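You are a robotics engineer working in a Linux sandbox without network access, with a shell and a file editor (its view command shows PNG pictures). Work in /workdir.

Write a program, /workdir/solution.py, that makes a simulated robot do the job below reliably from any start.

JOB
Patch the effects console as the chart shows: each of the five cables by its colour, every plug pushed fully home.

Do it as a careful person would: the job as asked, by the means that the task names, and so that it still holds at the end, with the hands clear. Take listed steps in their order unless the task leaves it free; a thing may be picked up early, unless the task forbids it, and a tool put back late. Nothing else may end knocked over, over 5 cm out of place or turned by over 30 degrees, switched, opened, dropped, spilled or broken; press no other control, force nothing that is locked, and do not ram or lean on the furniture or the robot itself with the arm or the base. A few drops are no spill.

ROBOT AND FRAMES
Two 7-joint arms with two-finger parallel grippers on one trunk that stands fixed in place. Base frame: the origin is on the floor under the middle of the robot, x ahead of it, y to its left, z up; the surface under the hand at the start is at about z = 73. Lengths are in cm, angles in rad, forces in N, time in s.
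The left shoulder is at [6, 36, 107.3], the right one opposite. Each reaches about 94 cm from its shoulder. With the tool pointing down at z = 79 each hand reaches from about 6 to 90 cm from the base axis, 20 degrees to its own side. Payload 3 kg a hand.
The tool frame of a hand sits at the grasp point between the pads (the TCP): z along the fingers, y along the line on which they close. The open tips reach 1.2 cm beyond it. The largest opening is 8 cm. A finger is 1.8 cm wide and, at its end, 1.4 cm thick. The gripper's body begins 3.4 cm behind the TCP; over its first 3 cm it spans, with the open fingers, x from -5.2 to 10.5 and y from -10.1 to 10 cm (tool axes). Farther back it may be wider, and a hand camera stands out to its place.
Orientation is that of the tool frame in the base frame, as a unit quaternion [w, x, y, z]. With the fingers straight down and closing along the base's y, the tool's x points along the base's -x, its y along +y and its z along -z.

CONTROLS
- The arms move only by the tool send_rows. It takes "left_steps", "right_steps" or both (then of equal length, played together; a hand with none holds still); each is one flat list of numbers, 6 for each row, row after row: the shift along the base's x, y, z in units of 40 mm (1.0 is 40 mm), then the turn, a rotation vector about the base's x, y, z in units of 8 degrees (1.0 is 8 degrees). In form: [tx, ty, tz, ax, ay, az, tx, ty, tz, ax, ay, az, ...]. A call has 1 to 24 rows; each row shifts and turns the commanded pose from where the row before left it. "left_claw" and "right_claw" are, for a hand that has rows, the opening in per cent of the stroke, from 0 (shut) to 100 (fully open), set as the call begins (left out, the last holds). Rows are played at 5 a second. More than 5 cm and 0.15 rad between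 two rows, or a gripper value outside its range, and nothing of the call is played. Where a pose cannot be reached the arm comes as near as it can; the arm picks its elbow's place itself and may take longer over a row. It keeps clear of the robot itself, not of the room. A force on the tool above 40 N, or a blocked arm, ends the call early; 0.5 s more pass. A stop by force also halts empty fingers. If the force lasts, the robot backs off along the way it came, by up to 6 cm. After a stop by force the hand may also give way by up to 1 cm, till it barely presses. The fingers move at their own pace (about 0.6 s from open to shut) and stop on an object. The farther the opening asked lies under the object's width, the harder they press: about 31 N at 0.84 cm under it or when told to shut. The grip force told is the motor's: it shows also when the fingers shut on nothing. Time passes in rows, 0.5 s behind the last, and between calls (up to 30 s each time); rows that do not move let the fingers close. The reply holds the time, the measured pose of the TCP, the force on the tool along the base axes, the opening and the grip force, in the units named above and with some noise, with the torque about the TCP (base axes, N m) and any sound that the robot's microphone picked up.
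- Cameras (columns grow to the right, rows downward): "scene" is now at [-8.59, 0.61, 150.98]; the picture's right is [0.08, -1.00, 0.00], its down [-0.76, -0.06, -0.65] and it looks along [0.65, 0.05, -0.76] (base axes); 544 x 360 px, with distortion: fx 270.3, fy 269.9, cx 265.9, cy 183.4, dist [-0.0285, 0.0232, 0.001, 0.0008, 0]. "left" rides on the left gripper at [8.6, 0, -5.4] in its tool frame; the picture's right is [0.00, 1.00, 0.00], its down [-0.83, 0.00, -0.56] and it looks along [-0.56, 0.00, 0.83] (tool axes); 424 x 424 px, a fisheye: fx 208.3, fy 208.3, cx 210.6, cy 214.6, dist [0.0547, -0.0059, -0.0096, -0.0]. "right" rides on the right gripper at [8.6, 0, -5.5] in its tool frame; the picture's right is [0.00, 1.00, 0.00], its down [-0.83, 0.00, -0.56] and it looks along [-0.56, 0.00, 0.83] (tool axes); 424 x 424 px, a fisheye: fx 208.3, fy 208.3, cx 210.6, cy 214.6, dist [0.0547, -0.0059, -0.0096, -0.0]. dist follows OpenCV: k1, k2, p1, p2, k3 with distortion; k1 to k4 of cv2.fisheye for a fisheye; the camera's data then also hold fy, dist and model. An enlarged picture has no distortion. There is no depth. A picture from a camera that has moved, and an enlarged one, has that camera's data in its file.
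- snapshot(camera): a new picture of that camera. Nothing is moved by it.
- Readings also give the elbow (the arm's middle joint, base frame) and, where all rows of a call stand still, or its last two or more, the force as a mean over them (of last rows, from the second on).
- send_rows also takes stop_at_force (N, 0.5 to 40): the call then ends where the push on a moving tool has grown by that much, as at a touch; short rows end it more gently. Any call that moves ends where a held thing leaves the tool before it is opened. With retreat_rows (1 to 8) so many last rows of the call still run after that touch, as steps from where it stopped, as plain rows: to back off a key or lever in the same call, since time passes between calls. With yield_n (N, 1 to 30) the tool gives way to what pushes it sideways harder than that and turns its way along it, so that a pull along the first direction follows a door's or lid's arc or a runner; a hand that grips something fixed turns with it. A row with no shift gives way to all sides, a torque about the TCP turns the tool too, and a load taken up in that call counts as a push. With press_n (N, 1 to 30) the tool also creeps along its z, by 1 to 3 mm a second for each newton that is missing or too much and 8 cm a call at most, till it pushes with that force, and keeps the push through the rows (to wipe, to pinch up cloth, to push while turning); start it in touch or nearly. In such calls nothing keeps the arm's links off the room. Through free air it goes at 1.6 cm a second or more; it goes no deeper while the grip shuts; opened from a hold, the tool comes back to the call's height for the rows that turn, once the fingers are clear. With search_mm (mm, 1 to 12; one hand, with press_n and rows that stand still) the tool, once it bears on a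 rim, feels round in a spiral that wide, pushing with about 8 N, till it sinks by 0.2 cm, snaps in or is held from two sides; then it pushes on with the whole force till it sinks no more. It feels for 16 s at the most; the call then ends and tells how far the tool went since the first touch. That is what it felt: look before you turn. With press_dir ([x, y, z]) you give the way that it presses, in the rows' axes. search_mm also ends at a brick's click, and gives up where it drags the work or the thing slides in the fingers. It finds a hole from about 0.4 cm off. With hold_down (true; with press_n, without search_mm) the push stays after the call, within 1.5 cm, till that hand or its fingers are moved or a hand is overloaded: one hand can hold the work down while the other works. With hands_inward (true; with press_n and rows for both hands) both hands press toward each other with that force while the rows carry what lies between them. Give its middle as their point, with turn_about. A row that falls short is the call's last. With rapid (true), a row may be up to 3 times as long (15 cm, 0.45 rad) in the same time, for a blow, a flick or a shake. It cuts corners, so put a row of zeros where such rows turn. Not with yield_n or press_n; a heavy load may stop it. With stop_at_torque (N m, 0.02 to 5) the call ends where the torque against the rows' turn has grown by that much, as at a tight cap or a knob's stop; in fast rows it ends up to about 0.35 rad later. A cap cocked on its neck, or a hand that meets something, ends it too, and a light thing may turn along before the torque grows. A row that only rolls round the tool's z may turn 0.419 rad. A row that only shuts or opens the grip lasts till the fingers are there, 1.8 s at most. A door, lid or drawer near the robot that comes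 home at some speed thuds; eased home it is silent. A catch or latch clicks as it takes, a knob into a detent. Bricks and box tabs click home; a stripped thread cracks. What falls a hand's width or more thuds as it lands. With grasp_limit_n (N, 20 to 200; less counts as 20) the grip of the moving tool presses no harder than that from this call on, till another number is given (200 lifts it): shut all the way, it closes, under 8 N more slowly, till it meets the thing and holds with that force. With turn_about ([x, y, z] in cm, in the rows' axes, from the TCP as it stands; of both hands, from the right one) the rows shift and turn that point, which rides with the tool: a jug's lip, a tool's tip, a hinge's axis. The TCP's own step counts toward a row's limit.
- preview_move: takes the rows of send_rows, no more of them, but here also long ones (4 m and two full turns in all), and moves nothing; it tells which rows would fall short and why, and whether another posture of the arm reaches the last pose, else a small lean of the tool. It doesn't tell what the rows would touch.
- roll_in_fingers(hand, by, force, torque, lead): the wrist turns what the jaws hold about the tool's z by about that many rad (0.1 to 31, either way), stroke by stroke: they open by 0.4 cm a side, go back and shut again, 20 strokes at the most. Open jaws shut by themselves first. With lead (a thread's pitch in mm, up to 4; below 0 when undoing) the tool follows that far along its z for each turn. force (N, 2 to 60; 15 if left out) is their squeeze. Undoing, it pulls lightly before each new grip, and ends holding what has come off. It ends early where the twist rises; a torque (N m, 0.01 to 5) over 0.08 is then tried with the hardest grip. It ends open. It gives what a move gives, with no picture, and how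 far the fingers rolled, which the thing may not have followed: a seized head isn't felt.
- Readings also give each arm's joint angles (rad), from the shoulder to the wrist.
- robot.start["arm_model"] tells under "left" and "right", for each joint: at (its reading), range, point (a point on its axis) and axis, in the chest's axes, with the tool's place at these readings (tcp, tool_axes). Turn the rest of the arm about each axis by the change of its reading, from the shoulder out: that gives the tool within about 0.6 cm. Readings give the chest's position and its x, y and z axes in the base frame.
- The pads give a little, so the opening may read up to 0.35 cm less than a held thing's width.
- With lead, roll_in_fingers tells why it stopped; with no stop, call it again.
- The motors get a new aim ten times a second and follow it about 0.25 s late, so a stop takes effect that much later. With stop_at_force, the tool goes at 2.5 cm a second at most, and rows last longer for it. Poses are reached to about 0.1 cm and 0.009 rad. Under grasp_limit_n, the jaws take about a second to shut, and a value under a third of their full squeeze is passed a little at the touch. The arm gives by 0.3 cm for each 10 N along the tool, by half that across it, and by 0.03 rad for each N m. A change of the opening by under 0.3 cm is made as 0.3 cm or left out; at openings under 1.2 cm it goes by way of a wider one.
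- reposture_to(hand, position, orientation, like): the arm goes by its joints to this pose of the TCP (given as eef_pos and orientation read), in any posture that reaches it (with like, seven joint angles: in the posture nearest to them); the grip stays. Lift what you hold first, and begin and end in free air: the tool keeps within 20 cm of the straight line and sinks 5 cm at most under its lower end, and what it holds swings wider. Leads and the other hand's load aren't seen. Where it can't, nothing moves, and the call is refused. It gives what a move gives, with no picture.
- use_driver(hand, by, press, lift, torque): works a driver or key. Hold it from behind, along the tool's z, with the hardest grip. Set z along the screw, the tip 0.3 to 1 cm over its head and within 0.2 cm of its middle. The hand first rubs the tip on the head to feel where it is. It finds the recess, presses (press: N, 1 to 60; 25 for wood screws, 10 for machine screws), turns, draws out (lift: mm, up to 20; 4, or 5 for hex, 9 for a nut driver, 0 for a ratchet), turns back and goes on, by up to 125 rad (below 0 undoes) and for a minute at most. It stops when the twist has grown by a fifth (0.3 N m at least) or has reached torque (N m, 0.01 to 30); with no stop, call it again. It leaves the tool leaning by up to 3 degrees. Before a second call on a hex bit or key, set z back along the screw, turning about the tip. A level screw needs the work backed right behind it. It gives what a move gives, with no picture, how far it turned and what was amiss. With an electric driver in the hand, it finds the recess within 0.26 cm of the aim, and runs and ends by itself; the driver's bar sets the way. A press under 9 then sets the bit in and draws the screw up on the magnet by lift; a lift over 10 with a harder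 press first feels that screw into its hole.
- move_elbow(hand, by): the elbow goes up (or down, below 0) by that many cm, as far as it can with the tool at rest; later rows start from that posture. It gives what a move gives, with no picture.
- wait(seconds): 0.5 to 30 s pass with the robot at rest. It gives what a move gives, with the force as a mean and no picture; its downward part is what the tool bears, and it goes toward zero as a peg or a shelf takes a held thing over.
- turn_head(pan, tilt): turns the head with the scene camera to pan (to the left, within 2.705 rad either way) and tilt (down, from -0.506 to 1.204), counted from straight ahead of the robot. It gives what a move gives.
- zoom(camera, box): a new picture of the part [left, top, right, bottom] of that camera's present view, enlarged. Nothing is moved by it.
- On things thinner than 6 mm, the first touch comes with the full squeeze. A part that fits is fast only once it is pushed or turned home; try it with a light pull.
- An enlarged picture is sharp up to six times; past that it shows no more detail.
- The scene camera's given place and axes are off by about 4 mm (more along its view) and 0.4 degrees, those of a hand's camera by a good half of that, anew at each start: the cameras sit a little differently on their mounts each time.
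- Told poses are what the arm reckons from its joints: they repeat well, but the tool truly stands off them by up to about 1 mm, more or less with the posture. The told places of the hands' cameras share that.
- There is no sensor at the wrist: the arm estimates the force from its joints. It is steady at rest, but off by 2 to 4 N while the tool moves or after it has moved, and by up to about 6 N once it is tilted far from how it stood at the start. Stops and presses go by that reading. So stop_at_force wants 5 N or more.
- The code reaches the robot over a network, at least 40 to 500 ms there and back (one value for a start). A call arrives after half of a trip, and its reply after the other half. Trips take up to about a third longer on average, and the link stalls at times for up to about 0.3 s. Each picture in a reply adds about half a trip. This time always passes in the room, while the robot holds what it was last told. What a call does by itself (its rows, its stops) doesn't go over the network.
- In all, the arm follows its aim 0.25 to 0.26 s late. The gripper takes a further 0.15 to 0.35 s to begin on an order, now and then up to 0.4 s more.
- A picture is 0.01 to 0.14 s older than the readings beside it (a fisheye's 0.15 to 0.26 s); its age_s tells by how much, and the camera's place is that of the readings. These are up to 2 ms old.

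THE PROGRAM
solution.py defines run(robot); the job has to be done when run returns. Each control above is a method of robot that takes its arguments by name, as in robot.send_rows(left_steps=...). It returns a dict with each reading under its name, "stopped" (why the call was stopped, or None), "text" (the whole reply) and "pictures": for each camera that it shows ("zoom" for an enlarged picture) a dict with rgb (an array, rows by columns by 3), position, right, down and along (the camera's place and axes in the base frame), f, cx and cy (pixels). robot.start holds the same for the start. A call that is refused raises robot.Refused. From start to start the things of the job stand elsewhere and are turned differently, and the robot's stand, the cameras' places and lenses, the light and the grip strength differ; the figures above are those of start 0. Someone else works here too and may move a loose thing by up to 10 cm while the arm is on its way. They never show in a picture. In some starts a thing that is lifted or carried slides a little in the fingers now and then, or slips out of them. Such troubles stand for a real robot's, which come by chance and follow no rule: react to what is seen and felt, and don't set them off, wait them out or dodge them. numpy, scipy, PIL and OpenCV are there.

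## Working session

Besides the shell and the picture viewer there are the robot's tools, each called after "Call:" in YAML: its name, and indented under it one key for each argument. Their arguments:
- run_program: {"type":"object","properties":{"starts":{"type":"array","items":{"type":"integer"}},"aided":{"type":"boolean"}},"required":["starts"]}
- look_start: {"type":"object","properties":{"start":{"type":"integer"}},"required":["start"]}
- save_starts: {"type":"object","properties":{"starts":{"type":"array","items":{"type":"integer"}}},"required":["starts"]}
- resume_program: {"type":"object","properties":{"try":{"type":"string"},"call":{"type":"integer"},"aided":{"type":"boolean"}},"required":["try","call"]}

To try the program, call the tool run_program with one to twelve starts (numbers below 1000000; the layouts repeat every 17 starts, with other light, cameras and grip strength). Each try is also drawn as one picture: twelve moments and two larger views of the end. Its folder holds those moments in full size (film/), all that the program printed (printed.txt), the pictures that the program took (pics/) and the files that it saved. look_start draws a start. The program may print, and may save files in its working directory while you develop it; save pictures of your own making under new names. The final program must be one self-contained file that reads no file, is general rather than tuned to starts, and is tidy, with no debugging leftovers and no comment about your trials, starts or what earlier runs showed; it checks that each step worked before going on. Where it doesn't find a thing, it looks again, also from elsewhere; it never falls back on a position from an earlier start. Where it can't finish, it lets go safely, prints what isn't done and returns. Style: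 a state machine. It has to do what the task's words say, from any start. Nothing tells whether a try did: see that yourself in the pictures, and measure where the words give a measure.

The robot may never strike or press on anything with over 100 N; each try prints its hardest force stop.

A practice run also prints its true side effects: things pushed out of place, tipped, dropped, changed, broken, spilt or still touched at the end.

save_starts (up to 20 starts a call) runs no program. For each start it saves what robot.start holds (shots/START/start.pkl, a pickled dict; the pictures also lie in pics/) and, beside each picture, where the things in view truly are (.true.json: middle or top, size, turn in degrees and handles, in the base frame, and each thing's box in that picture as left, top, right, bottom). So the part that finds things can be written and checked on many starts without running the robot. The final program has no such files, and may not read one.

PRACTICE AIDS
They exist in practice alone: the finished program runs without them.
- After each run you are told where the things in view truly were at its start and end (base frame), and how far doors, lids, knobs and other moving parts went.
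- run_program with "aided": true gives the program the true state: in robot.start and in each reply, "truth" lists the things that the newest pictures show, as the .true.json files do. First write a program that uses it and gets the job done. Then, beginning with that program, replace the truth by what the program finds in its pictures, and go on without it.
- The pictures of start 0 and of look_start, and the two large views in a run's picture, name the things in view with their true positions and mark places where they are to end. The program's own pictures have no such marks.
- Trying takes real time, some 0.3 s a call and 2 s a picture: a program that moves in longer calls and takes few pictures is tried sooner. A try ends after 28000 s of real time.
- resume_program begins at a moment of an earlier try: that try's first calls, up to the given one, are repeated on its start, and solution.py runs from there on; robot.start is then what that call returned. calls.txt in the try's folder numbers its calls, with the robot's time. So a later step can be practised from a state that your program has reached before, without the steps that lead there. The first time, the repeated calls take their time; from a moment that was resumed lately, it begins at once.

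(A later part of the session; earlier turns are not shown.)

View /tmp/m.png

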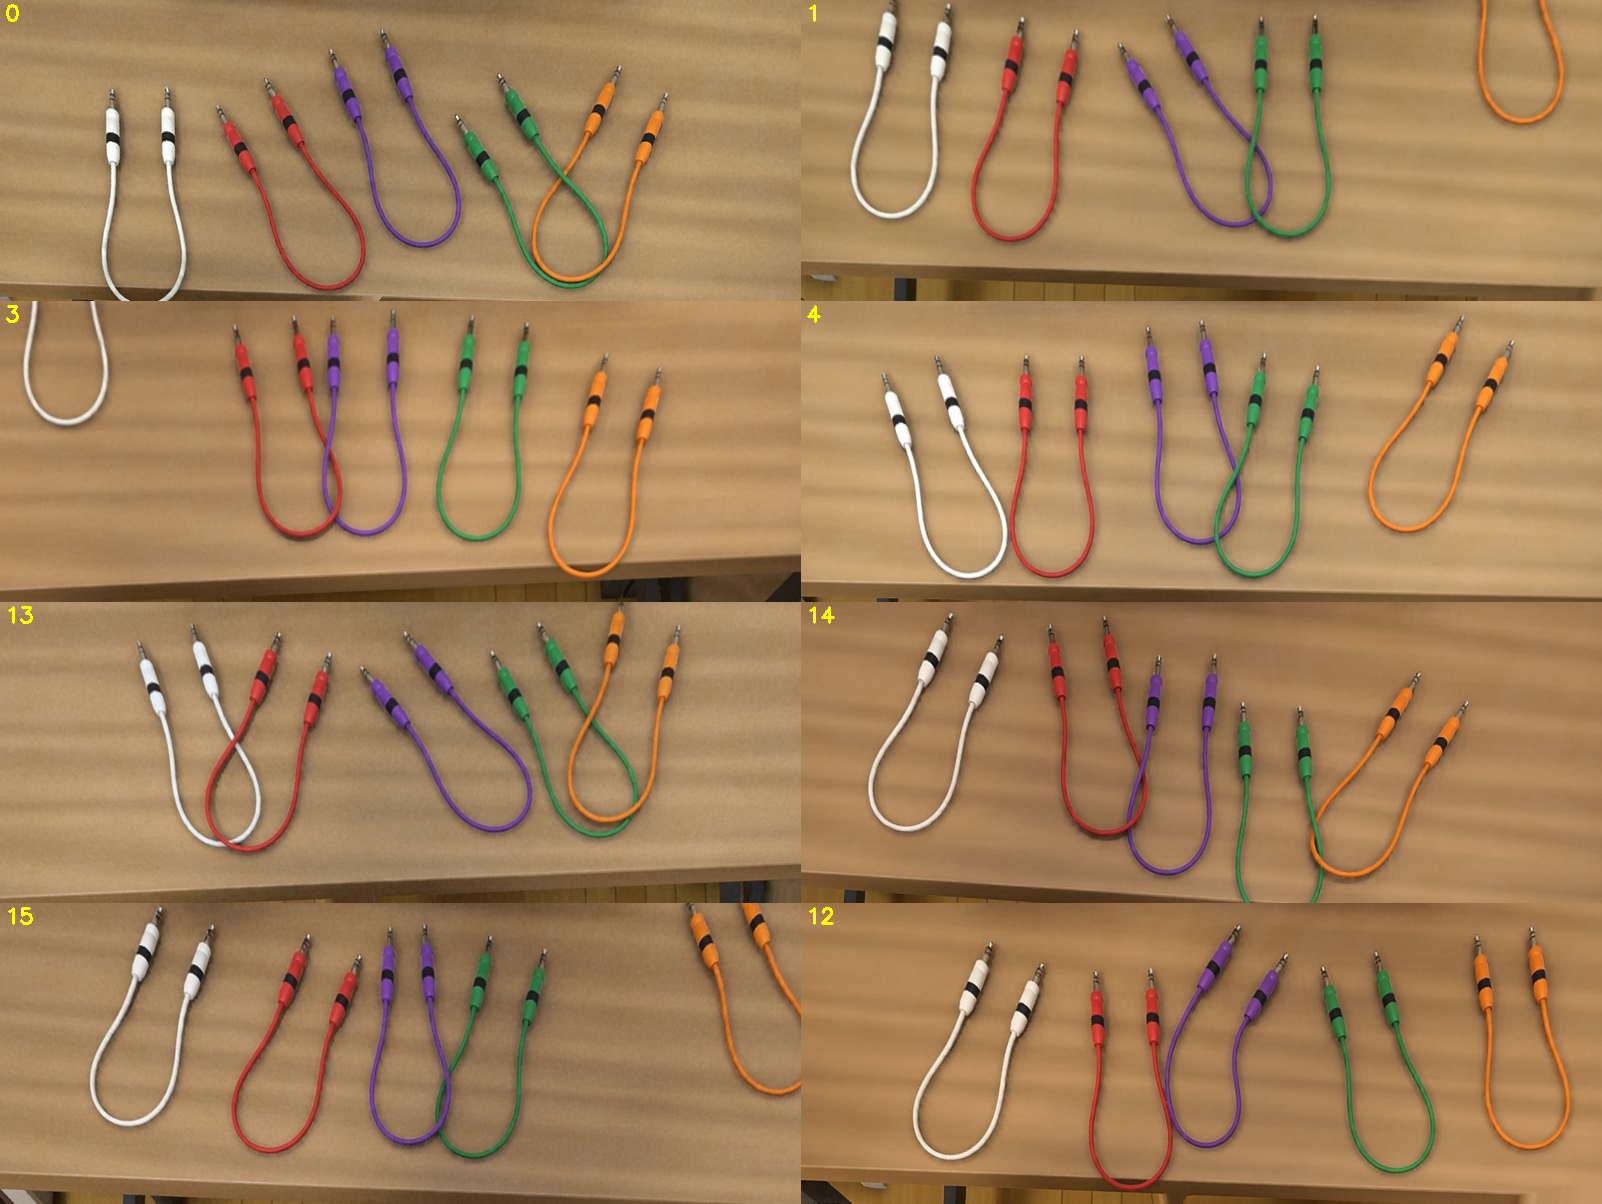

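```bash
cd /workdir; ls; wc -l src/*; cat src/a_base.py src/b_console.py
```

```text
dev
pics
runs
shots
solution.py
src
start0
  211 src/a_base.py
  205 src/b_console.py
  147 src/c_table.py
   84 src/d_held.py
  185 src/e_arm.py
  211 src/f_plan.py
  522 src/g_job.py
 1565 total
"""Patch the effects console as its chart shows.

The head camera finds the console, reads the chart and surveys the cables. Cables that lie
where the next one is to hang are moved aside, so that none ends up under another. A plug is
then taken from the table, aimed at its socket with the hand camera and pushed home while the
other hand holds the console down. The table is surveyed anew after every move.

Lengths are in cm, angles in rad, forces in N. Places near the console are given as
(u, d): u along its face to the robot's right, d in front of its face.
"""
import itertools
from collections import Counter
from dataclasses import dataclass, replace
from enum import Enum, auto

import cv2
import numpy as np
from scipy import ndimage, optimize
from scipy.spatial.transform import Rotation

UP = np.array([0.0, 0.0, 1.0])
DEGREE = np.pi / 180
TABLE = 73.0

# The console: six modules side by side with two sockets each.
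MODULE_RGB = np.array([(72, 78, 92), (175, 45, 42), (185, 185, 180),
                       (40, 115, 135), (42, 42, 48), (215, 185, 85)], np.float32)
SOCKET_U = np.arange(12) * 4.0 - 22.0
SOCKET_Z = TABLE + 4.0
CONSOLE_HALF_WIDTH = 25.6
CONSOLE_DEPTH = 10.4
CONSOLE_TOP = TABLE + 7.4
WALL_D = -13.5
CHART_D = -6.0          # the chart leans on the wall and its foot overhangs the console

# A plug, measured along its axis from its middle.
PLUG_RADIUS = 0.68
PLUG_REAR = -4.2
PLUG_BAND = (-2.215, -1.185)
PLUG_COLLAR = 1.24
PLUG_RINGS = (2.77, 3.28)
PLUG_TIP = 4.05
PIN_LENGTH = 2.5
BAND_MIDDLE = sum(PLUG_BAND) / 2

# How each colour differs from the table's wood, as logarithms: red over green, blue over
# green, brightness. Such ratios do not depend on the light or on a camera's colour cast.
TINTS = {"red": (0.9, 0.2, -0.4), "white": (-0.2, 0.27, 0.55), "green": (-1.0, -0.21, -0.34),
         "purple": (0.28, 1.02, -0.16), "orange": (0.37, -0.74, -0.15)}
CHART_HUES = {"red": 0, "orange": 30, "green": 132, "purple": 272}


# ---------------------------------------------------------------------------------- geometry

def unit(heading):
    """The level direction(s) with the given heading(s)."""
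    heading = np.asarray(heading, float)
    return np.stack([np.cos(heading), np.sin(heading), np.zeros_like(heading)], -1)


def wrap(angle):
    return (angle + np.pi) % (2 * np.pi) - np.pi


def at_height(point, z):
    return np.array([point[0], point[1], z])


def apart(a, b):
    """Distance seen from above."""
    return np.linalg.norm(np.asarray(a)[..., :2] - np.asarray(b)[..., :2], axis=-1)


def span(low, high, step):
    return np.arange(low, high + step / 2, step)


def combinations(*axes):
    """All combinations of the given values, one flat array for each axis."""
    return [a.ravel() for a in np.meshgrid(*axes, indexing="ij")]


def lay_out(origins, headings, pattern):
    """The pattern's (ahead, left) points as they lie around each origin and heading."""
    pattern = np.asarray(pattern, float)
    ahead, left = unit(headings)[..., None, :], unit(np.add(headings, np.pi / 2))[..., None, :]
    return np.asarray(origins)[..., None, :] + pattern[:, :1] * ahead + pattern[:, 1:] * left


def patch(ahead, left):
    return list(itertools.product(ahead, left))


def box_distance(x, y, x_range, y_range):
    """Distance from a rectangle, negative inside."""
    dx = np.maximum(x_range[0] - x, x - x_range[1])
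    dy = np.maximum(y_range[0] - y, y - y_range[1])
    return np.hypot(np.maximum(dx, 0), np.maximum(dy, 0)) + np.minimum(np.maximum(dx, dy), 0)


def ramp(value, zero, one):
    return np.clip((value - zero) / (one - zero), 0, 1)


def look_up(image, columns, rows, border=cv2.BORDER_REPLICATE):
    """The image's values between its pixels."""
    shape = np.shape(columns)
    width = shape[-1] if len(shape) > 1 else 1
    maps = [np.asarray(a, np.float32).reshape(-1, width) for a in (columns, rows)]
    parts = [cv2.remap(image, maps[0][k:k + 30000], maps[1][k:k + 30000], cv2.INTER_LINEAR,
                       borderMode=border) for k in range(0, len(maps[0]), 30000)]
    return np.concatenate(parts).reshape(shape + image.shape[2:])


def blur(image, sigma):
    return cv2.GaussianBlur(np.asarray(image, np.float32), (0, 0), sigma)


class Camera:
    """One picture together with the place and lens that it was taken with."""

    def __init__(self, picture, shift=0.0):
        self.data = picture
        self.rgb = np.asarray(picture["rgb"], np.float32)
        self.position = np.asarray(picture["position"], float) + shift
        self.axes = np.array([picture["right"], picture["down"], picture["along"]], float)
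        self.fisheye = picture.get("model") == "fisheye"

    def project(self, points):
        x, y, z = np.moveaxis((np.asarray(points) - self.position) @ self.axes.T, -1, 0)
        k = self.data.get("dist")
        if self.fisheye:
            radius = np.hypot(x, y) + 1e-9
            angle = np.arctan2(radius, z)
            scale = angle * np.polyval([*k[::-1], 1], angle ** 2) / radius
            a, b = x * scale, y * scale
        else:
            a, b = x / np.maximum(z, 1e-3), y / np.maximum(z, 1e-3)
            if k is not None:
                r2 = a * a + b * b
                scale = np.polyval([k[4], k[1], k[0], 1], r2)
                a, b = (a * scale + 2 * k[2] * a * b + k[3] * (r2 + 2 * a * a),
                        b * scale + 2 * k[3] * a * b + k[2] * (r2 + 2 * b * b))
        f = self.data["f"]
        return self.data["cx"] + f * a, self.data["cy"] + self.data.get("fy", f) * b

    def sample(self, points, image=None):
        return look_up(self.rgb if image is None else image, *self.project(points))

    def margin(self, points):
        """How many pixels inside the picture the points lie."""
        columns, rows = self.project(points)
        height, width = self.rgb.shape[:2]
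        if self.fisheye:
            return 0.5 * width - 3 - np.hypot(columns - width / 2, rows - height / 2)
        return -box_distance(columns, rows, (1, width - 2), (1, height - 2))

    def behind_fingers(self, points):
        """Which points a hand's camera may have its own gripper in front of."""
        x, y, z = np.moveaxis((np.asarray(points) - self.position) @ self.axes.T, -1, 0)
        return self.fisheye & ((y > 0.65 * z) | ((y > 0.19 * z) & (np.abs(x) < 0.6 * z)))

    def cast(self, points, origin, normal):
        """Where the lines of sight through the points meet a plane."""
        rays = np.asarray(points) - self.position
        reach = np.sum((origin - self.position) * normal, -1) / np.sum(rays * normal, -1)
        return self.position + rays * reach[..., None]

    def box_around(self, points):
        columns, rows = self.project(points)
        height, width = self.rgb.shape[:2]
        left, top = np.clip(columns.min(), 0, width - 40), np.clip(rows.min(), 0, height - 40)
        right = np.clip(columns.max(), left + 30, width - 1)
        bottom = np.clip(rows.max(), top + 30, height - 1)
        return [int(left), int(top), int(right) + 1, int(bottom) + 1]


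@dataclass(frozen=True, eq=False)
class Console:
    """The console's pose: the middle of its row of sockets and the way that plugs go in."""
    origin: np.ndarray
    heading: float

    @property
    def inward(self):
        return unit(self.heading)

    @property
    def right(self):
        return unit(self.heading - np.pi / 2)

    def point(self, u, d, z=None):
        u, d = np.asarray(u, float)[..., None], np.asarray(d, float)[..., None]
        rise = 0.0 if z is None else np.asarray(z, float)[..., None] - self.origin[2]
        return self.origin + u * self.right - d * self.inward + rise * UP

    def socket(self, index, d=0.0):
        return self.point(SOCKET_U[index], d)

    def local(self, points):
        offset = np.asarray(points) - self.origin
        return offset @ self.right, -(offset @ self.inward)

    def distance(self, points):
        return box_distance(*self.local(points), (-CONSOLE_HALF_WIDTH, CONSOLE_HALF_WIDTH),
                            (-CONSOLE_DEPTH, 0))

    def moved(self, u, d, turn, rise=0.0):
        return Console(self.point(u, d) + rise * UP, self.heading + turn)


# ------------------------------------------------------------------ seeing console and chart

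FACE_STEP = 0.07
HEXAGON_HALF = 17
LOOK_HALF = (30, 41)


def opponent_colours(rgb):
    red, green, blue = np.moveaxis(rgb, -1, 0)
    return np.stack([(red + green + blue) / 6, red - green, (red + green) / 2 - blue],
                    -1).astype(np.float32)


def best_match(rgb, template):
    scores = cv2.matchTemplate(opponent_colours(rgb), opponent_colours(template),
                               cv2.TM_CCOEFF_NORMED)
    row, column = np.unravel_index(scores.argmax(), scores.shape)
    return scores[row, column], row, column


def find_console(camera):
    """The console's rough pose, from the row of module colours on its face and top."""
    step = 0.5
    ahead, right = np.meshgrid(span(45, 105, step), span(-70, 70, step), indexing="ij")
    template = np.tile(np.repeat(MODULE_RGB, 16, 0), (32, 1, 1))
    template[:12] *= 0.7
    best_score, best = 0.6, None
    for heading in span(-40, 40, 2) * DEGREE:
        frame = Console(SOCKET_Z * UP, heading)
        points = frame.point(right, -ahead, CONSOLE_TOP - 0.4)
        score, row, column = best_match(camera.sample(points), template)
        if score > best_score:
            best_score = score
            best = frame.moved(right[row, column] + 23.75, -ahead[row, column] - 5.75, 0)
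    return best


def face_patch(camera, console, centre, half_width, half_height):
    """The console's face around a point, redrawn as seen from straight ahead."""
    u, z = np.meshgrid(*[np.arange(-half, half + 1) * FACE_STEP
                         for half in (half_width, half_height)])
    return camera.sample(centre + u[..., None] * console.right + z[..., None] * UP)


def print_detail(rgb):
    """Lettering and edges, whatever the light."""
    level = np.log(rgb.mean(-1) + 8)
    return np.tanh((blur(level, 1.0) - blur(level, 5.0)) / 0.12)


def hexagon_scores(rgb):
    """How much each place looks like a hexagon ring round a dark hole."""
    face = np.sqrt(rgb)
    x, y = np.meshgrid(*[np.arange(-HEXAGON_HALF, HEXAGON_HALF + 1) * FACE_STEP] * 2)
    hexagon = np.maximum(np.abs(x), np.abs(x) / 2 + np.abs(y) * np.sqrt(0.75))
    inside = np.hypot(x, y) < 1.2
    parts = [inside, blur((hexagon > 0.62) & (hexagon < 0.83), 0.9) * inside,
             blur(np.hypot(x, y) < 0.35, 0.9)]
    basis = np.linalg.qr(np.stack([p.ravel() for p in parts], 1).astype(float))[0]
    mean, ring, hole = [cv2.filter2D(face, -1, b.reshape(x.shape).astype(np.float32))
                        for b in basis.T]
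    spread = cv2.filter2D(face ** 2, -1, inside.astype(np.float32)) - mean ** 2
    scores = (ring ** 2 + hole ** 2).sum(-1) / (spread.sum(-1) + 0.05 * inside.sum())
    return scores[HEXAGON_HALF:-HEXAGON_HALF, HEXAGON_HALF:-HEXAGON_HALF]


def find_socket(camera, console, index, leeway, looks=None):
    """A socket's place in the plane of the face, and how sure that is.

    It is found by its hexagon or, with `looks`, by how its surroundings looked before, which
    also works once it holds a plug.
    """
    expected = console.socket(index)
    wide, high = (int(min(leeway, limit) / FACE_STEP) for limit in (1.9, 3.0))
    if camera.margin(expected) < 3:
        return expected, 0.0
    if looks is None:
        scores = hexagon_scores(face_patch(camera, console, expected,
                                           wide + HEXAGON_HALF, high + HEXAGON_HALF))
    else:
        around = face_patch(camera, console, expected, wide + LOOK_HALF[0], high + LOOK_HALF[1])
        scores = cv2.matchTemplate(print_detail(around), looks[index], cv2.TM_CCOEFF_NORMED)
    rows, columns = np.indices(scores.shape)
    row, column = np.unravel_index(scores.argmax(), scores.shape)
    weight = np.maximum(scores - 0.8 * scores.max(), 0) + 1e-9
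    weight *= np.hypot(rows - row, columns - column) < 3.5
    u, z = np.average(columns, weights=weight) - wide, np.average(rows, weights=weight) - high
    return expected + (u * console.right + z * UP) * FACE_STEP, float(scores.max())


def remember_looks(camera, console):
    """How the face looks around each socket."""
    looks = []
    for index in range(len(SOCKET_U)):
        place, score = find_socket(camera, console, index, 0.3)
        centre = place if score > 0.3 else console.socket(index)
        looks.append(print_detail(face_patch(camera, console, centre, *LOOK_HALF)))
    return looks


def modules_agree(camera, console):
    """Whether the colours along the face match the modules best without a shift by sockets."""
    u, z = np.meshgrid(span(-23, 23, 2), span(-2.5, 1.5, 0.5))
    points = console.point(u, 0, console.origin[2] + z)
    seen = np.flatnonzero((camera.margin(points) > 0).all(0))
    colours = opponent_colours(np.median(camera.sample(points), 0))[seen]
    model = opponent_colours(np.repeat(MODULE_RGB, 4, 0))
    matches = []
    for shift in (0, -2, 2, -4, 4):
        shifted = model[np.clip(seen + shift, 0, len(model) - 1)]
        matches.append(np.sum((colours - colours.mean(0)) * shifted)
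                       / (np.linalg.norm(shifted - shifted.mean(0)) + 1e-6))
    return len(seen) >= 6 and np.argmax(matches) == 0


def fit_console(camera, console, looks=None):
    """The console's exact pose, from its sockets and a guess, or None."""
    height_leeway = 0.25 if camera.fisheye else 0.01
    for leeway, spread in ((3.0, 0.15), (1.0, 0.08), (0.4, 0.06)):
        found = [find_socket(camera, console, index, leeway, looks)
                 for index in range(len(SOCKET_U))]
        clear = [index for index, (_, score) in enumerate(found) if score > 0.3]
        if len(clear) < 3:
            return None
        sights, trust = (np.array([found[index][k] for index in clear]) for k in (0, 1))

        def misses(change):
            moved = console.moved(*change)
            return camera.cast(sights, moved.origin, moved.inward) - moved.socket(clear)

        def residuals(change):
            height = console.origin[2] + change[3] - SOCKET_Z
            return np.r_[(misses(change) * trust[:, None] / spread).ravel(),
                         change[2] / (3 * DEGREE), height / height_leeway]

        change = optimize.least_squares(residuals, np.zeros(4), loss="cauchy",
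                                        x_scale=[1, 1, 0.05, 1]).x
        agreeing = np.linalg.norm(misses(change), axis=1) < 0.2
        console = console.moved(*change)
    fit_console.last = (agreeing.sum(), len(clear), np.round(trust, 2))
    return console if agreeing.sum() >= 3 and modules_agree(camera, console) else None


def measure_seat(camera, console, index):
    """How far short of home the plug in a socket is, by its black band, or None."""
    step = 0.03
    ds = span(0.5, 7.5, step)
    facing = camera.position - console.socket(index)
    angles = np.arctan2(facing @ console.right, facing[2]) + span(-36, 36, 9) * DEGREE
    surface = PLUG_RADIUS * (np.cos(angles)[:, None] * UP + np.sin(angles)[:, None] * console.right)
    profile = np.log(camera.sample(console.socket(index, ds)[:, None] + surface).max(-1) + 8)
    slope = ndimage.gaussian_filter1d(np.median(profile, 1), 0.1 / step, order=1) / step
    half = round((PLUG_BAND[1] - BAND_MIDDLE) / step)
    falls, rises = -slope[:-2 * half], slope[2 * half:]
    gaps = ds[half:-half] - (PLUG_TIP - PIN_LENGTH - BAND_MIDDLE)
    best = np.argmax((falls + rises + np.minimum(falls, rises)) * (gaps > -0.5))
    measure_seat.last = (falls[best], rises[best])
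    return float(gaps[best]) if min(falls[best], rises[best]) > 1.2 else None


def read_chart(camera, console):
    """For each colour the two sockets that its arc joins in the chart's drawing, or None."""
    step = 0.1
    u, z = np.meshgrid(span(-42, 42, step), span(CONSOLE_TOP + 8, CONSOLE_TOP + 50, step)[::-1])
    wall = camera.sample(console.point(u, WALL_D, z))
    small = cv2.resize(wall, None, fx=0.25, fy=0.25, interpolation=cv2.INTER_AREA)
    matches = []
    for module in range(12, 24):
        strip = np.tile(np.repeat(MODULE_RGB, module, 0), (module, 1, 1))
        framed = np.pad(strip, ((0, 4), (2, 2), (0, 0)), constant_values=215)
        matches.append((*best_match(small, framed), module))
    score, row, column, module = max(matches)
    if score < 0.6:
        return None
    size = 4 * module
    centres = np.stack([4 * (column + 2) + (np.arange(12) + 0.5) * size / 2,
                        np.full(12, 4 * row + 0.78 * size)], 1)

    value = wall.max(-1)
    dot = 0.075 * size
    dots = blur(value, 1.6 * dot) - blur(value, 0.6 * dot)
    dots = dots / (blur(value, 1.6 * dot) + 20) * ramp(blur(value, 0.5 * dot), 130, 70)
    shifts = np.stack(combinations(span(-0.2, 0.2, 0.02), span(-0.25, 0.25, 0.02),
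                                   span(-0.3, 0.3, 0.03), span(-0.3, 0.3, 0.03)), 1) * size
    rows = centres + shifts[:, None, :2] + shifts[:, None, 2:] * np.linspace(-1, 1, 12)[:, None]
    centres = rows[look_up(dots, rows[..., 0], rows[..., 1]).sum(1).argmax()]

    x, y = np.meshgrid(span(-0.2, 0.2, 0.01) * size, span(0.29, 0.37, 0.02) * size)
    below = look_up(wall, centres[:, :1] + x.ravel(), centres[:, 1:] + y.ravel())
    below = np.clip(below / np.median(below.reshape(-1, 3), 0), 0, 1.5).astype(np.float32)
    hue, saturation, brightness = np.moveaxis(cv2.cvtColor(below, cv2.COLOR_RGB2HSV), -1, 0)
    shares = {colour: np.mean((np.abs(wrap((hue - own) * DEGREE)) < 15 * DEGREE
                               + 15 * DEGREE * (own > 60)) & (saturation > 0.45), 1)
              for colour, own in CHART_HUES.items()}
    coloured = np.max(list(shares.values()), 0) > 0.06
    shares["white"] = np.mean(brightness < 0.85, 1) * ~coloured
    chart = {}
    for colour, share in shares.items():
        order = np.argsort(-share)
        if share[order[1]] < 0.05 or share[order[2]] > 0.5 * share[order[1]]:
            return None
        chart[colour] = tuple(sorted(int(index) for index in order[:2]))
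    return chart if len(set(sum(chart.values(), ()))) == 2 * len(chart) else None
```

```bash
cd /workdir; cat src/c_table.py src/d_held.py
```

```text
# ------------------------------------------------------------------- seeing plugs and cables

@dataclass(frozen=True, eq=False)
class Plug:
    colour: str
    centre: np.ndarray
    heading: float
    score: float

    def point(self, along):
        return self.centre + np.asarray(along, float)[..., None] * unit(self.heading)


def tint(rgb):
    red, green, blue = np.moveaxis(np.log(rgb + 8), -1, 0)
    return np.stack([red - green, blue - green, np.log(rgb.mean(-1) + 8)], -1)


def likeness(tints, colour):
    """From 0 to 1: how much tints, taken against the table's wood, look like a cable's."""
    weights = np.array([1, 1, 1 if colour == "white" else 0.25], np.float32)
    own, tints = np.float32(TINTS[colour]) * weights, tints * weights
    share = tints @ own / (own @ own)
    stray = np.linalg.norm(tints - share[..., None] * own, axis=-1) / np.linalg.norm(own)
    return ramp(share, 0.3, 0.65) * ramp(stray / np.maximum(share, 0.3), 0.7, 0.4)


def console_hides(camera, console, points):
    """Which points have the console between them and the camera."""
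    def in_frame(places):
        return np.stack([*console.local(places), places[..., 2]], -1)

    eye = in_frame(camera.position)
    rays = in_frame(points) - eye + 1e-9
    low = (np.array([-CONSOLE_HALF_WIDTH - 0.4, -CONSOLE_DEPTH - 0.4, TABLE]) - eye) / rays
    high = (np.array([CONSOLE_HALF_WIDTH + 0.4, 0.3, CONSOLE_TOP + 0.2]) - eye) / rays
    return np.minimum(low, high).max(-1) < np.minimum(np.maximum(low, high).min(-1), 1)


class TopView:
    """Pictures of the table redrawn as seen from above, with maps of what lies where."""
    STEP = 0.125

    def __init__(self, cameras, console, u_range, d_range):
        self.console, self.cameras = console, cameras
        self.us, self.ds = span(*u_range, self.STEP), span(*d_range, self.STEP)
        u, d = np.meshgrid(self.us, self.ds)
        self.points = console.point(u, d, TABLE + PLUG_RADIUS)
        self.tints, self.wood = np.zeros(self.points.shape, np.float32), np.zeros(3)
        best = np.zeros(u.shape)
        for camera in cameras:
            hidden = console_hides(camera, console, self.points) | camera.behind_fingers(self.points)
            margin = camera.margin(self.points) * ~hidden * (d > WALL_D + 1)
            if (margin > 0).any():
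                tints = tint(camera.sample(self.points))
                self.wood = np.median(tints[margin > 0], 0)
                self.tints[margin > best] = tints[margin > best] - self.wood
                best = np.maximum(best, margin)
        self.seen = best > 0

        # Tints are taken against the wood nearby, which evens out shadows and glare.
        small = np.clip(self.tints[::4, ::4] * 90 + 140.5, 0, 255).astype(np.uint8)
        nearby = (cv2.medianBlur(small, 17).astype(np.float32) - 140) / 90
        self.tints -= cv2.resize(nearby, u.shape[::-1]) * self.seen[..., None]
        self.colours = {colour: likeness(self.tints, colour) for colour in TINTS}
        self.coloured = np.max(list(self.colours.values()), 0)
        self.dark = ramp(self.tints[..., 2], -0.55, -0.95) * (1 - self.coloured)
        self.grey = ramp(self.tints[..., 1] - self.tints[..., 0], 0.15, 0.35) * (1 - self.coloured)
        self.clutter = blur(np.maximum(self.coloured, np.maximum(self.dark, self.grey)), 1.0)

    def at(self, image, points):
        u, d = self.console.local(points)
        return look_up(np.asarray(image, np.float32), (u - self.us[0]) / self.STEP,
                       (d - self.ds[0]) / self.STEP, cv2.BORDER_CONSTANT)

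    def other_cables(self, colour):
        others = np.max([image for name, image in self.colours.items() if name != colour], 0)
        return blur(np.maximum(others - self.colours[colour], 0), 1.0)

    def plug_score(self, colour, bands, headings):
        """How much it looks as if plugs lay with their black band there, heading that way."""
        centres = bands - BAND_MIDDLE * unit(headings)

        def mean(image, ahead, left):
            return self.at(image, lay_out(centres, headings, patch(ahead, left))).mean(-1)

        own = self.colours[colour]
        front = mean(own, span(-1.0, 1.2, 0.44), span(-0.5, 0.5, 0.25))
        rear = mean(own, span(-3.5, -2.45, 0.35), span(-0.45, 0.45, 0.225))
        band = mean(self.dark, span(-2.03, -1.37, 0.22), span(-0.5, 0.5, 0.25))
        pin = mean(self.grey - own, span(1.9, 3.5, 0.32), [-0.15, 0.15])
        tail = mean(own, span(-4.8, -3.8, 0.5), [-0.15, 0.15])
        beside = mean(own, span(-3.0, 1.2, 0.6), [-0.85, 0.85])
        return (0.35 * front + 0.2 * rear + 0.25 * band + 0.12 * pin + 0.08 * tail
                - 0.15 * beside) * ramp(np.minimum(np.minimum(front, rear), band), 0.0, 0.2)

    def find_plugs(self, colour, seated_bands=()):
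        """The plugs of one colour that lie on the table, the clearest first."""
        own = self.colours[colour]
        promise = blur(self.dark, 0.35 / self.STEP) * blur(own, 0.9 / self.STEP)
        peaks = (promise == cv2.dilate(promise, np.ones((7, 7)))) & (promise > 0.025)
        spots = self.points[peaks][np.argsort(-promise[peaks])[:12]]
        plugs = []
        for band in spots:
            heading = 0.0
            for shifts, turns in ((span(-0.3, 0.3, 0.3), span(-180, 170, 10)),
                                  (span(-0.3, 0.3, 0.1), span(-9, 9, 3)),
                                  (span(-0.09, 0.09, 0.03), span(-2, 2, 1))):
                x, y, turn = combinations(shifts, shifts, turns * DEGREE)
                bands = band + np.stack([x, y, 0 * x], 1)
                scores = self.plug_score(colour, bands, heading + turn)
                top = scores > scores.max() - 0.004
                top &= np.abs(turn - turn[scores.argmax()]) < 11 * DEGREE
                band, heading = bands[top].mean(0), wrap(heading + turn[top].mean())
            centre = band - BAND_MIDDLE * unit(heading)
            plugs.append(Plug(colour, centre, heading, float(scores.max())))
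        taken = [camera.cast(band, self.points[0, 0], UP)
                 for camera in self.cameras for band in seated_bands]
        kept = []
        for plug in sorted(plugs, key=lambda plug: -plug.score):
            if plug.score > 0.45 and all(apart(plug.point(BAND_MIDDLE), band) > 0.9 for band in taken):
                kept.append(plug)
                taken.append(plug.point(BAND_MIDDLE))
        return kept

    def follow_cable(self, plug, length=12):
        """Places along the cable, 1 cm apart from the plug's rear on, and its heading there."""
        own = blur(self.colours[plug.colour], 1.0)
        bends = span(-24, 24, 4) * DEGREE
        places = np.array([[plug.point(PLUG_REAR)]])
        headings, scores = np.array([[plug.heading]]), np.zeros(1)
        for _ in range(length):
            parent, bend = combinations(np.arange(len(scores)), bends)
            heading = headings[parent, -1] + bend
            on_cable = self.at(own, lay_out(places[parent, -1], heading,
                                            patch([-1, -0.67, -0.33], [-0.08, 0.08]))).mean(-1)
            scores = scores[parent] + on_cable - 1.5 * bend ** 2
            keep = np.argsort(-scores)[:60]
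            place = places[parent, -1] - unit(heading)
            places = np.hstack([places[parent], place[:, None]])[keep]
            headings = np.hstack([headings[parent], heading[:, None]])[keep]
            scores = scores[keep]
        places, headings = places[0], headings[0]
        return [(k, places[k], (headings[k] + headings[k + 1]) / 2) for k in range(1, length)
                if self.at(own, places[k - 1:k + 2]).min() > 0.5]


def plug_edges(reach):
    """Pairs of points on either side of a plug's edges, as (along, left, up) from its band."""
    def ring(along, radius, angles):
        along, radius, angles = np.broadcast_arrays(along, radius, np.multiply(angles, DEGREE))
        return np.stack([along - BAND_MIDDLE, radius * np.sin(angles),
                         radius * np.cos(angles)], -1)

    def across(along, radius, step):
        arc = span(-50, 50, 12.5)
        return [ring(along - step, radius, arc), ring(along + step, radius, arc)]

    def outline(alongs, radii):
        sides = np.repeat([-84, 84], len(alongs))
        alongs, radii = np.tile(alongs, 2), np.tile(radii, 2)
        return [ring(alongs, radii - 0.6 * reach, sides), ring(alongs, radii + 0.6 * reach, sides)]

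    return {"band": np.hstack([across(PLUG_BAND[0], 0.69, reach),
                               across(PLUG_BAND[1], 0.69, -reach)]),
            "rings": np.hstack([[across(along, 0.31, side * 0.2)[0], across(along, 0.31, 0)[0]]
                                for along in PLUG_RINGS for side in (-1, 1)]),
            "collar": np.array(across(PLUG_COLLAR, 0.67, 1.5 * reach)),
            "rear": np.array(outline([-4.0, -3.75, -3.5, -3.15, -2.95, -2.75],
                                     [0.485, 0.545, 0.61, 0.67, 0.67, 0.67])),
            "front": np.array(outline([0.7, 0.9, 1.1, 2.7, 3.0, 3.3], [0.67] * 3 + [0.31] * 3))}


@dataclass(frozen=True, eq=False)
class HeldPlug:
    """A plug as seen between the fingers."""
    colour: str
    centre: np.ndarray
    heading: float
    pitch: float

    def point(self, along):
        return self.centre + along * (np.cos(self.pitch) * unit(self.heading)
                                      + np.sin(self.pitch) * UP)


def fit_held_plug(camera, centre, heading, wood):
    """The plug between the fingers, looked for around its expected pose, or None."""
    colours = np.log(blur(camera.rgb, 0.8) + 8)
    value = colours.max(-1)
    expected = centre + BAND_MIDDLE * unit(heading)
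    sight = (expected - camera.position) / np.linalg.norm(expected - camera.position)
    directions = np.array([unit(heading), unit(heading + np.pi / 2), sight])

    def contrasts(poses, reach):
        turns = Rotation.from_euler("yz", poses[:, 3:] * [-1, 1] + [0, heading]).as_matrix()
        bands = expected + poses[:, :3] @ directions
        found = {}
        for name, pairs in plug_edges(reach).items():
            points = bands[:, None, None] + np.einsum("nij,pkj->npki", turns, pairs)
            if name in ("band", "rings"):
                step = -np.diff(camera.sample(points, value), axis=1)[:, 0]
            else:
                step = np.linalg.norm(np.diff(camera.sample(points, colours), axis=1)[:, 0], axis=-1)
            found[name] = np.tanh(step / (0.4 if name == "rings" else 1.2)).mean(-1)
        return found

    rounds = ((0.14, (1.8, 0.1), (0.56, 0.08), (0, 1), (0, 1), (0, 1)),
              (0.09, (0.2, 0.05), (0.05, 0.05), (1.0, 0.125), (30, 1.5), (0, 1)),
              (0.05, (0.04, 0.02), (0.04, 0.02), (0.2, 0.1), (2, 1), (2, 1)),
              (0.04, (0.02, 0.01), (0.01, 0.01), (0.12, 0.04), (1.2, 0.4), (0.5, 0.5)))
    pose = np.zeros(5)
    for reach, *grids in rounds:
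        steps = np.stack(combinations(*[span(-limit, limit, step) for limit, step in grids]), 1)
        poses = pose + steps * [1, 1, 1, DEGREE, DEGREE]
        found = contrasts(poses, reach)
        scores = (2 * found["band"] + found["rear"] + 0.7 * found["collar"] + 0.5 * found["front"]
                  + 0.6 * found["rings"] - 0.1 * poses[:, 2] ** 2 - 0.3 * np.abs(poses[:, 3]))
        best = scores.argmax()
        pose = poses[best]
    fit_held_plug.last = (pose, {k: v[best] for k, v in found.items()})
    if found["band"][best] < 0.3 or found["rear"][best] < 0.2:
        return None

    plug = HeldPlug("", expected + pose[:3] @ directions, heading + pose[4], pose[3])
    barrel = np.array([plug.point(along) for along in span(-1.6, -0.8, 0.1)]) + 0.6 * UP
    hue = (np.median(tint(camera.sample(barrel)), 0) - wood)[:2]
    colour = min(TINTS, key=lambda name: np.linalg.norm(hue - TINTS[name][:2]))
    return replace(plug, colour=colour, centre=plug.point(-BAND_MIDDLE))
```

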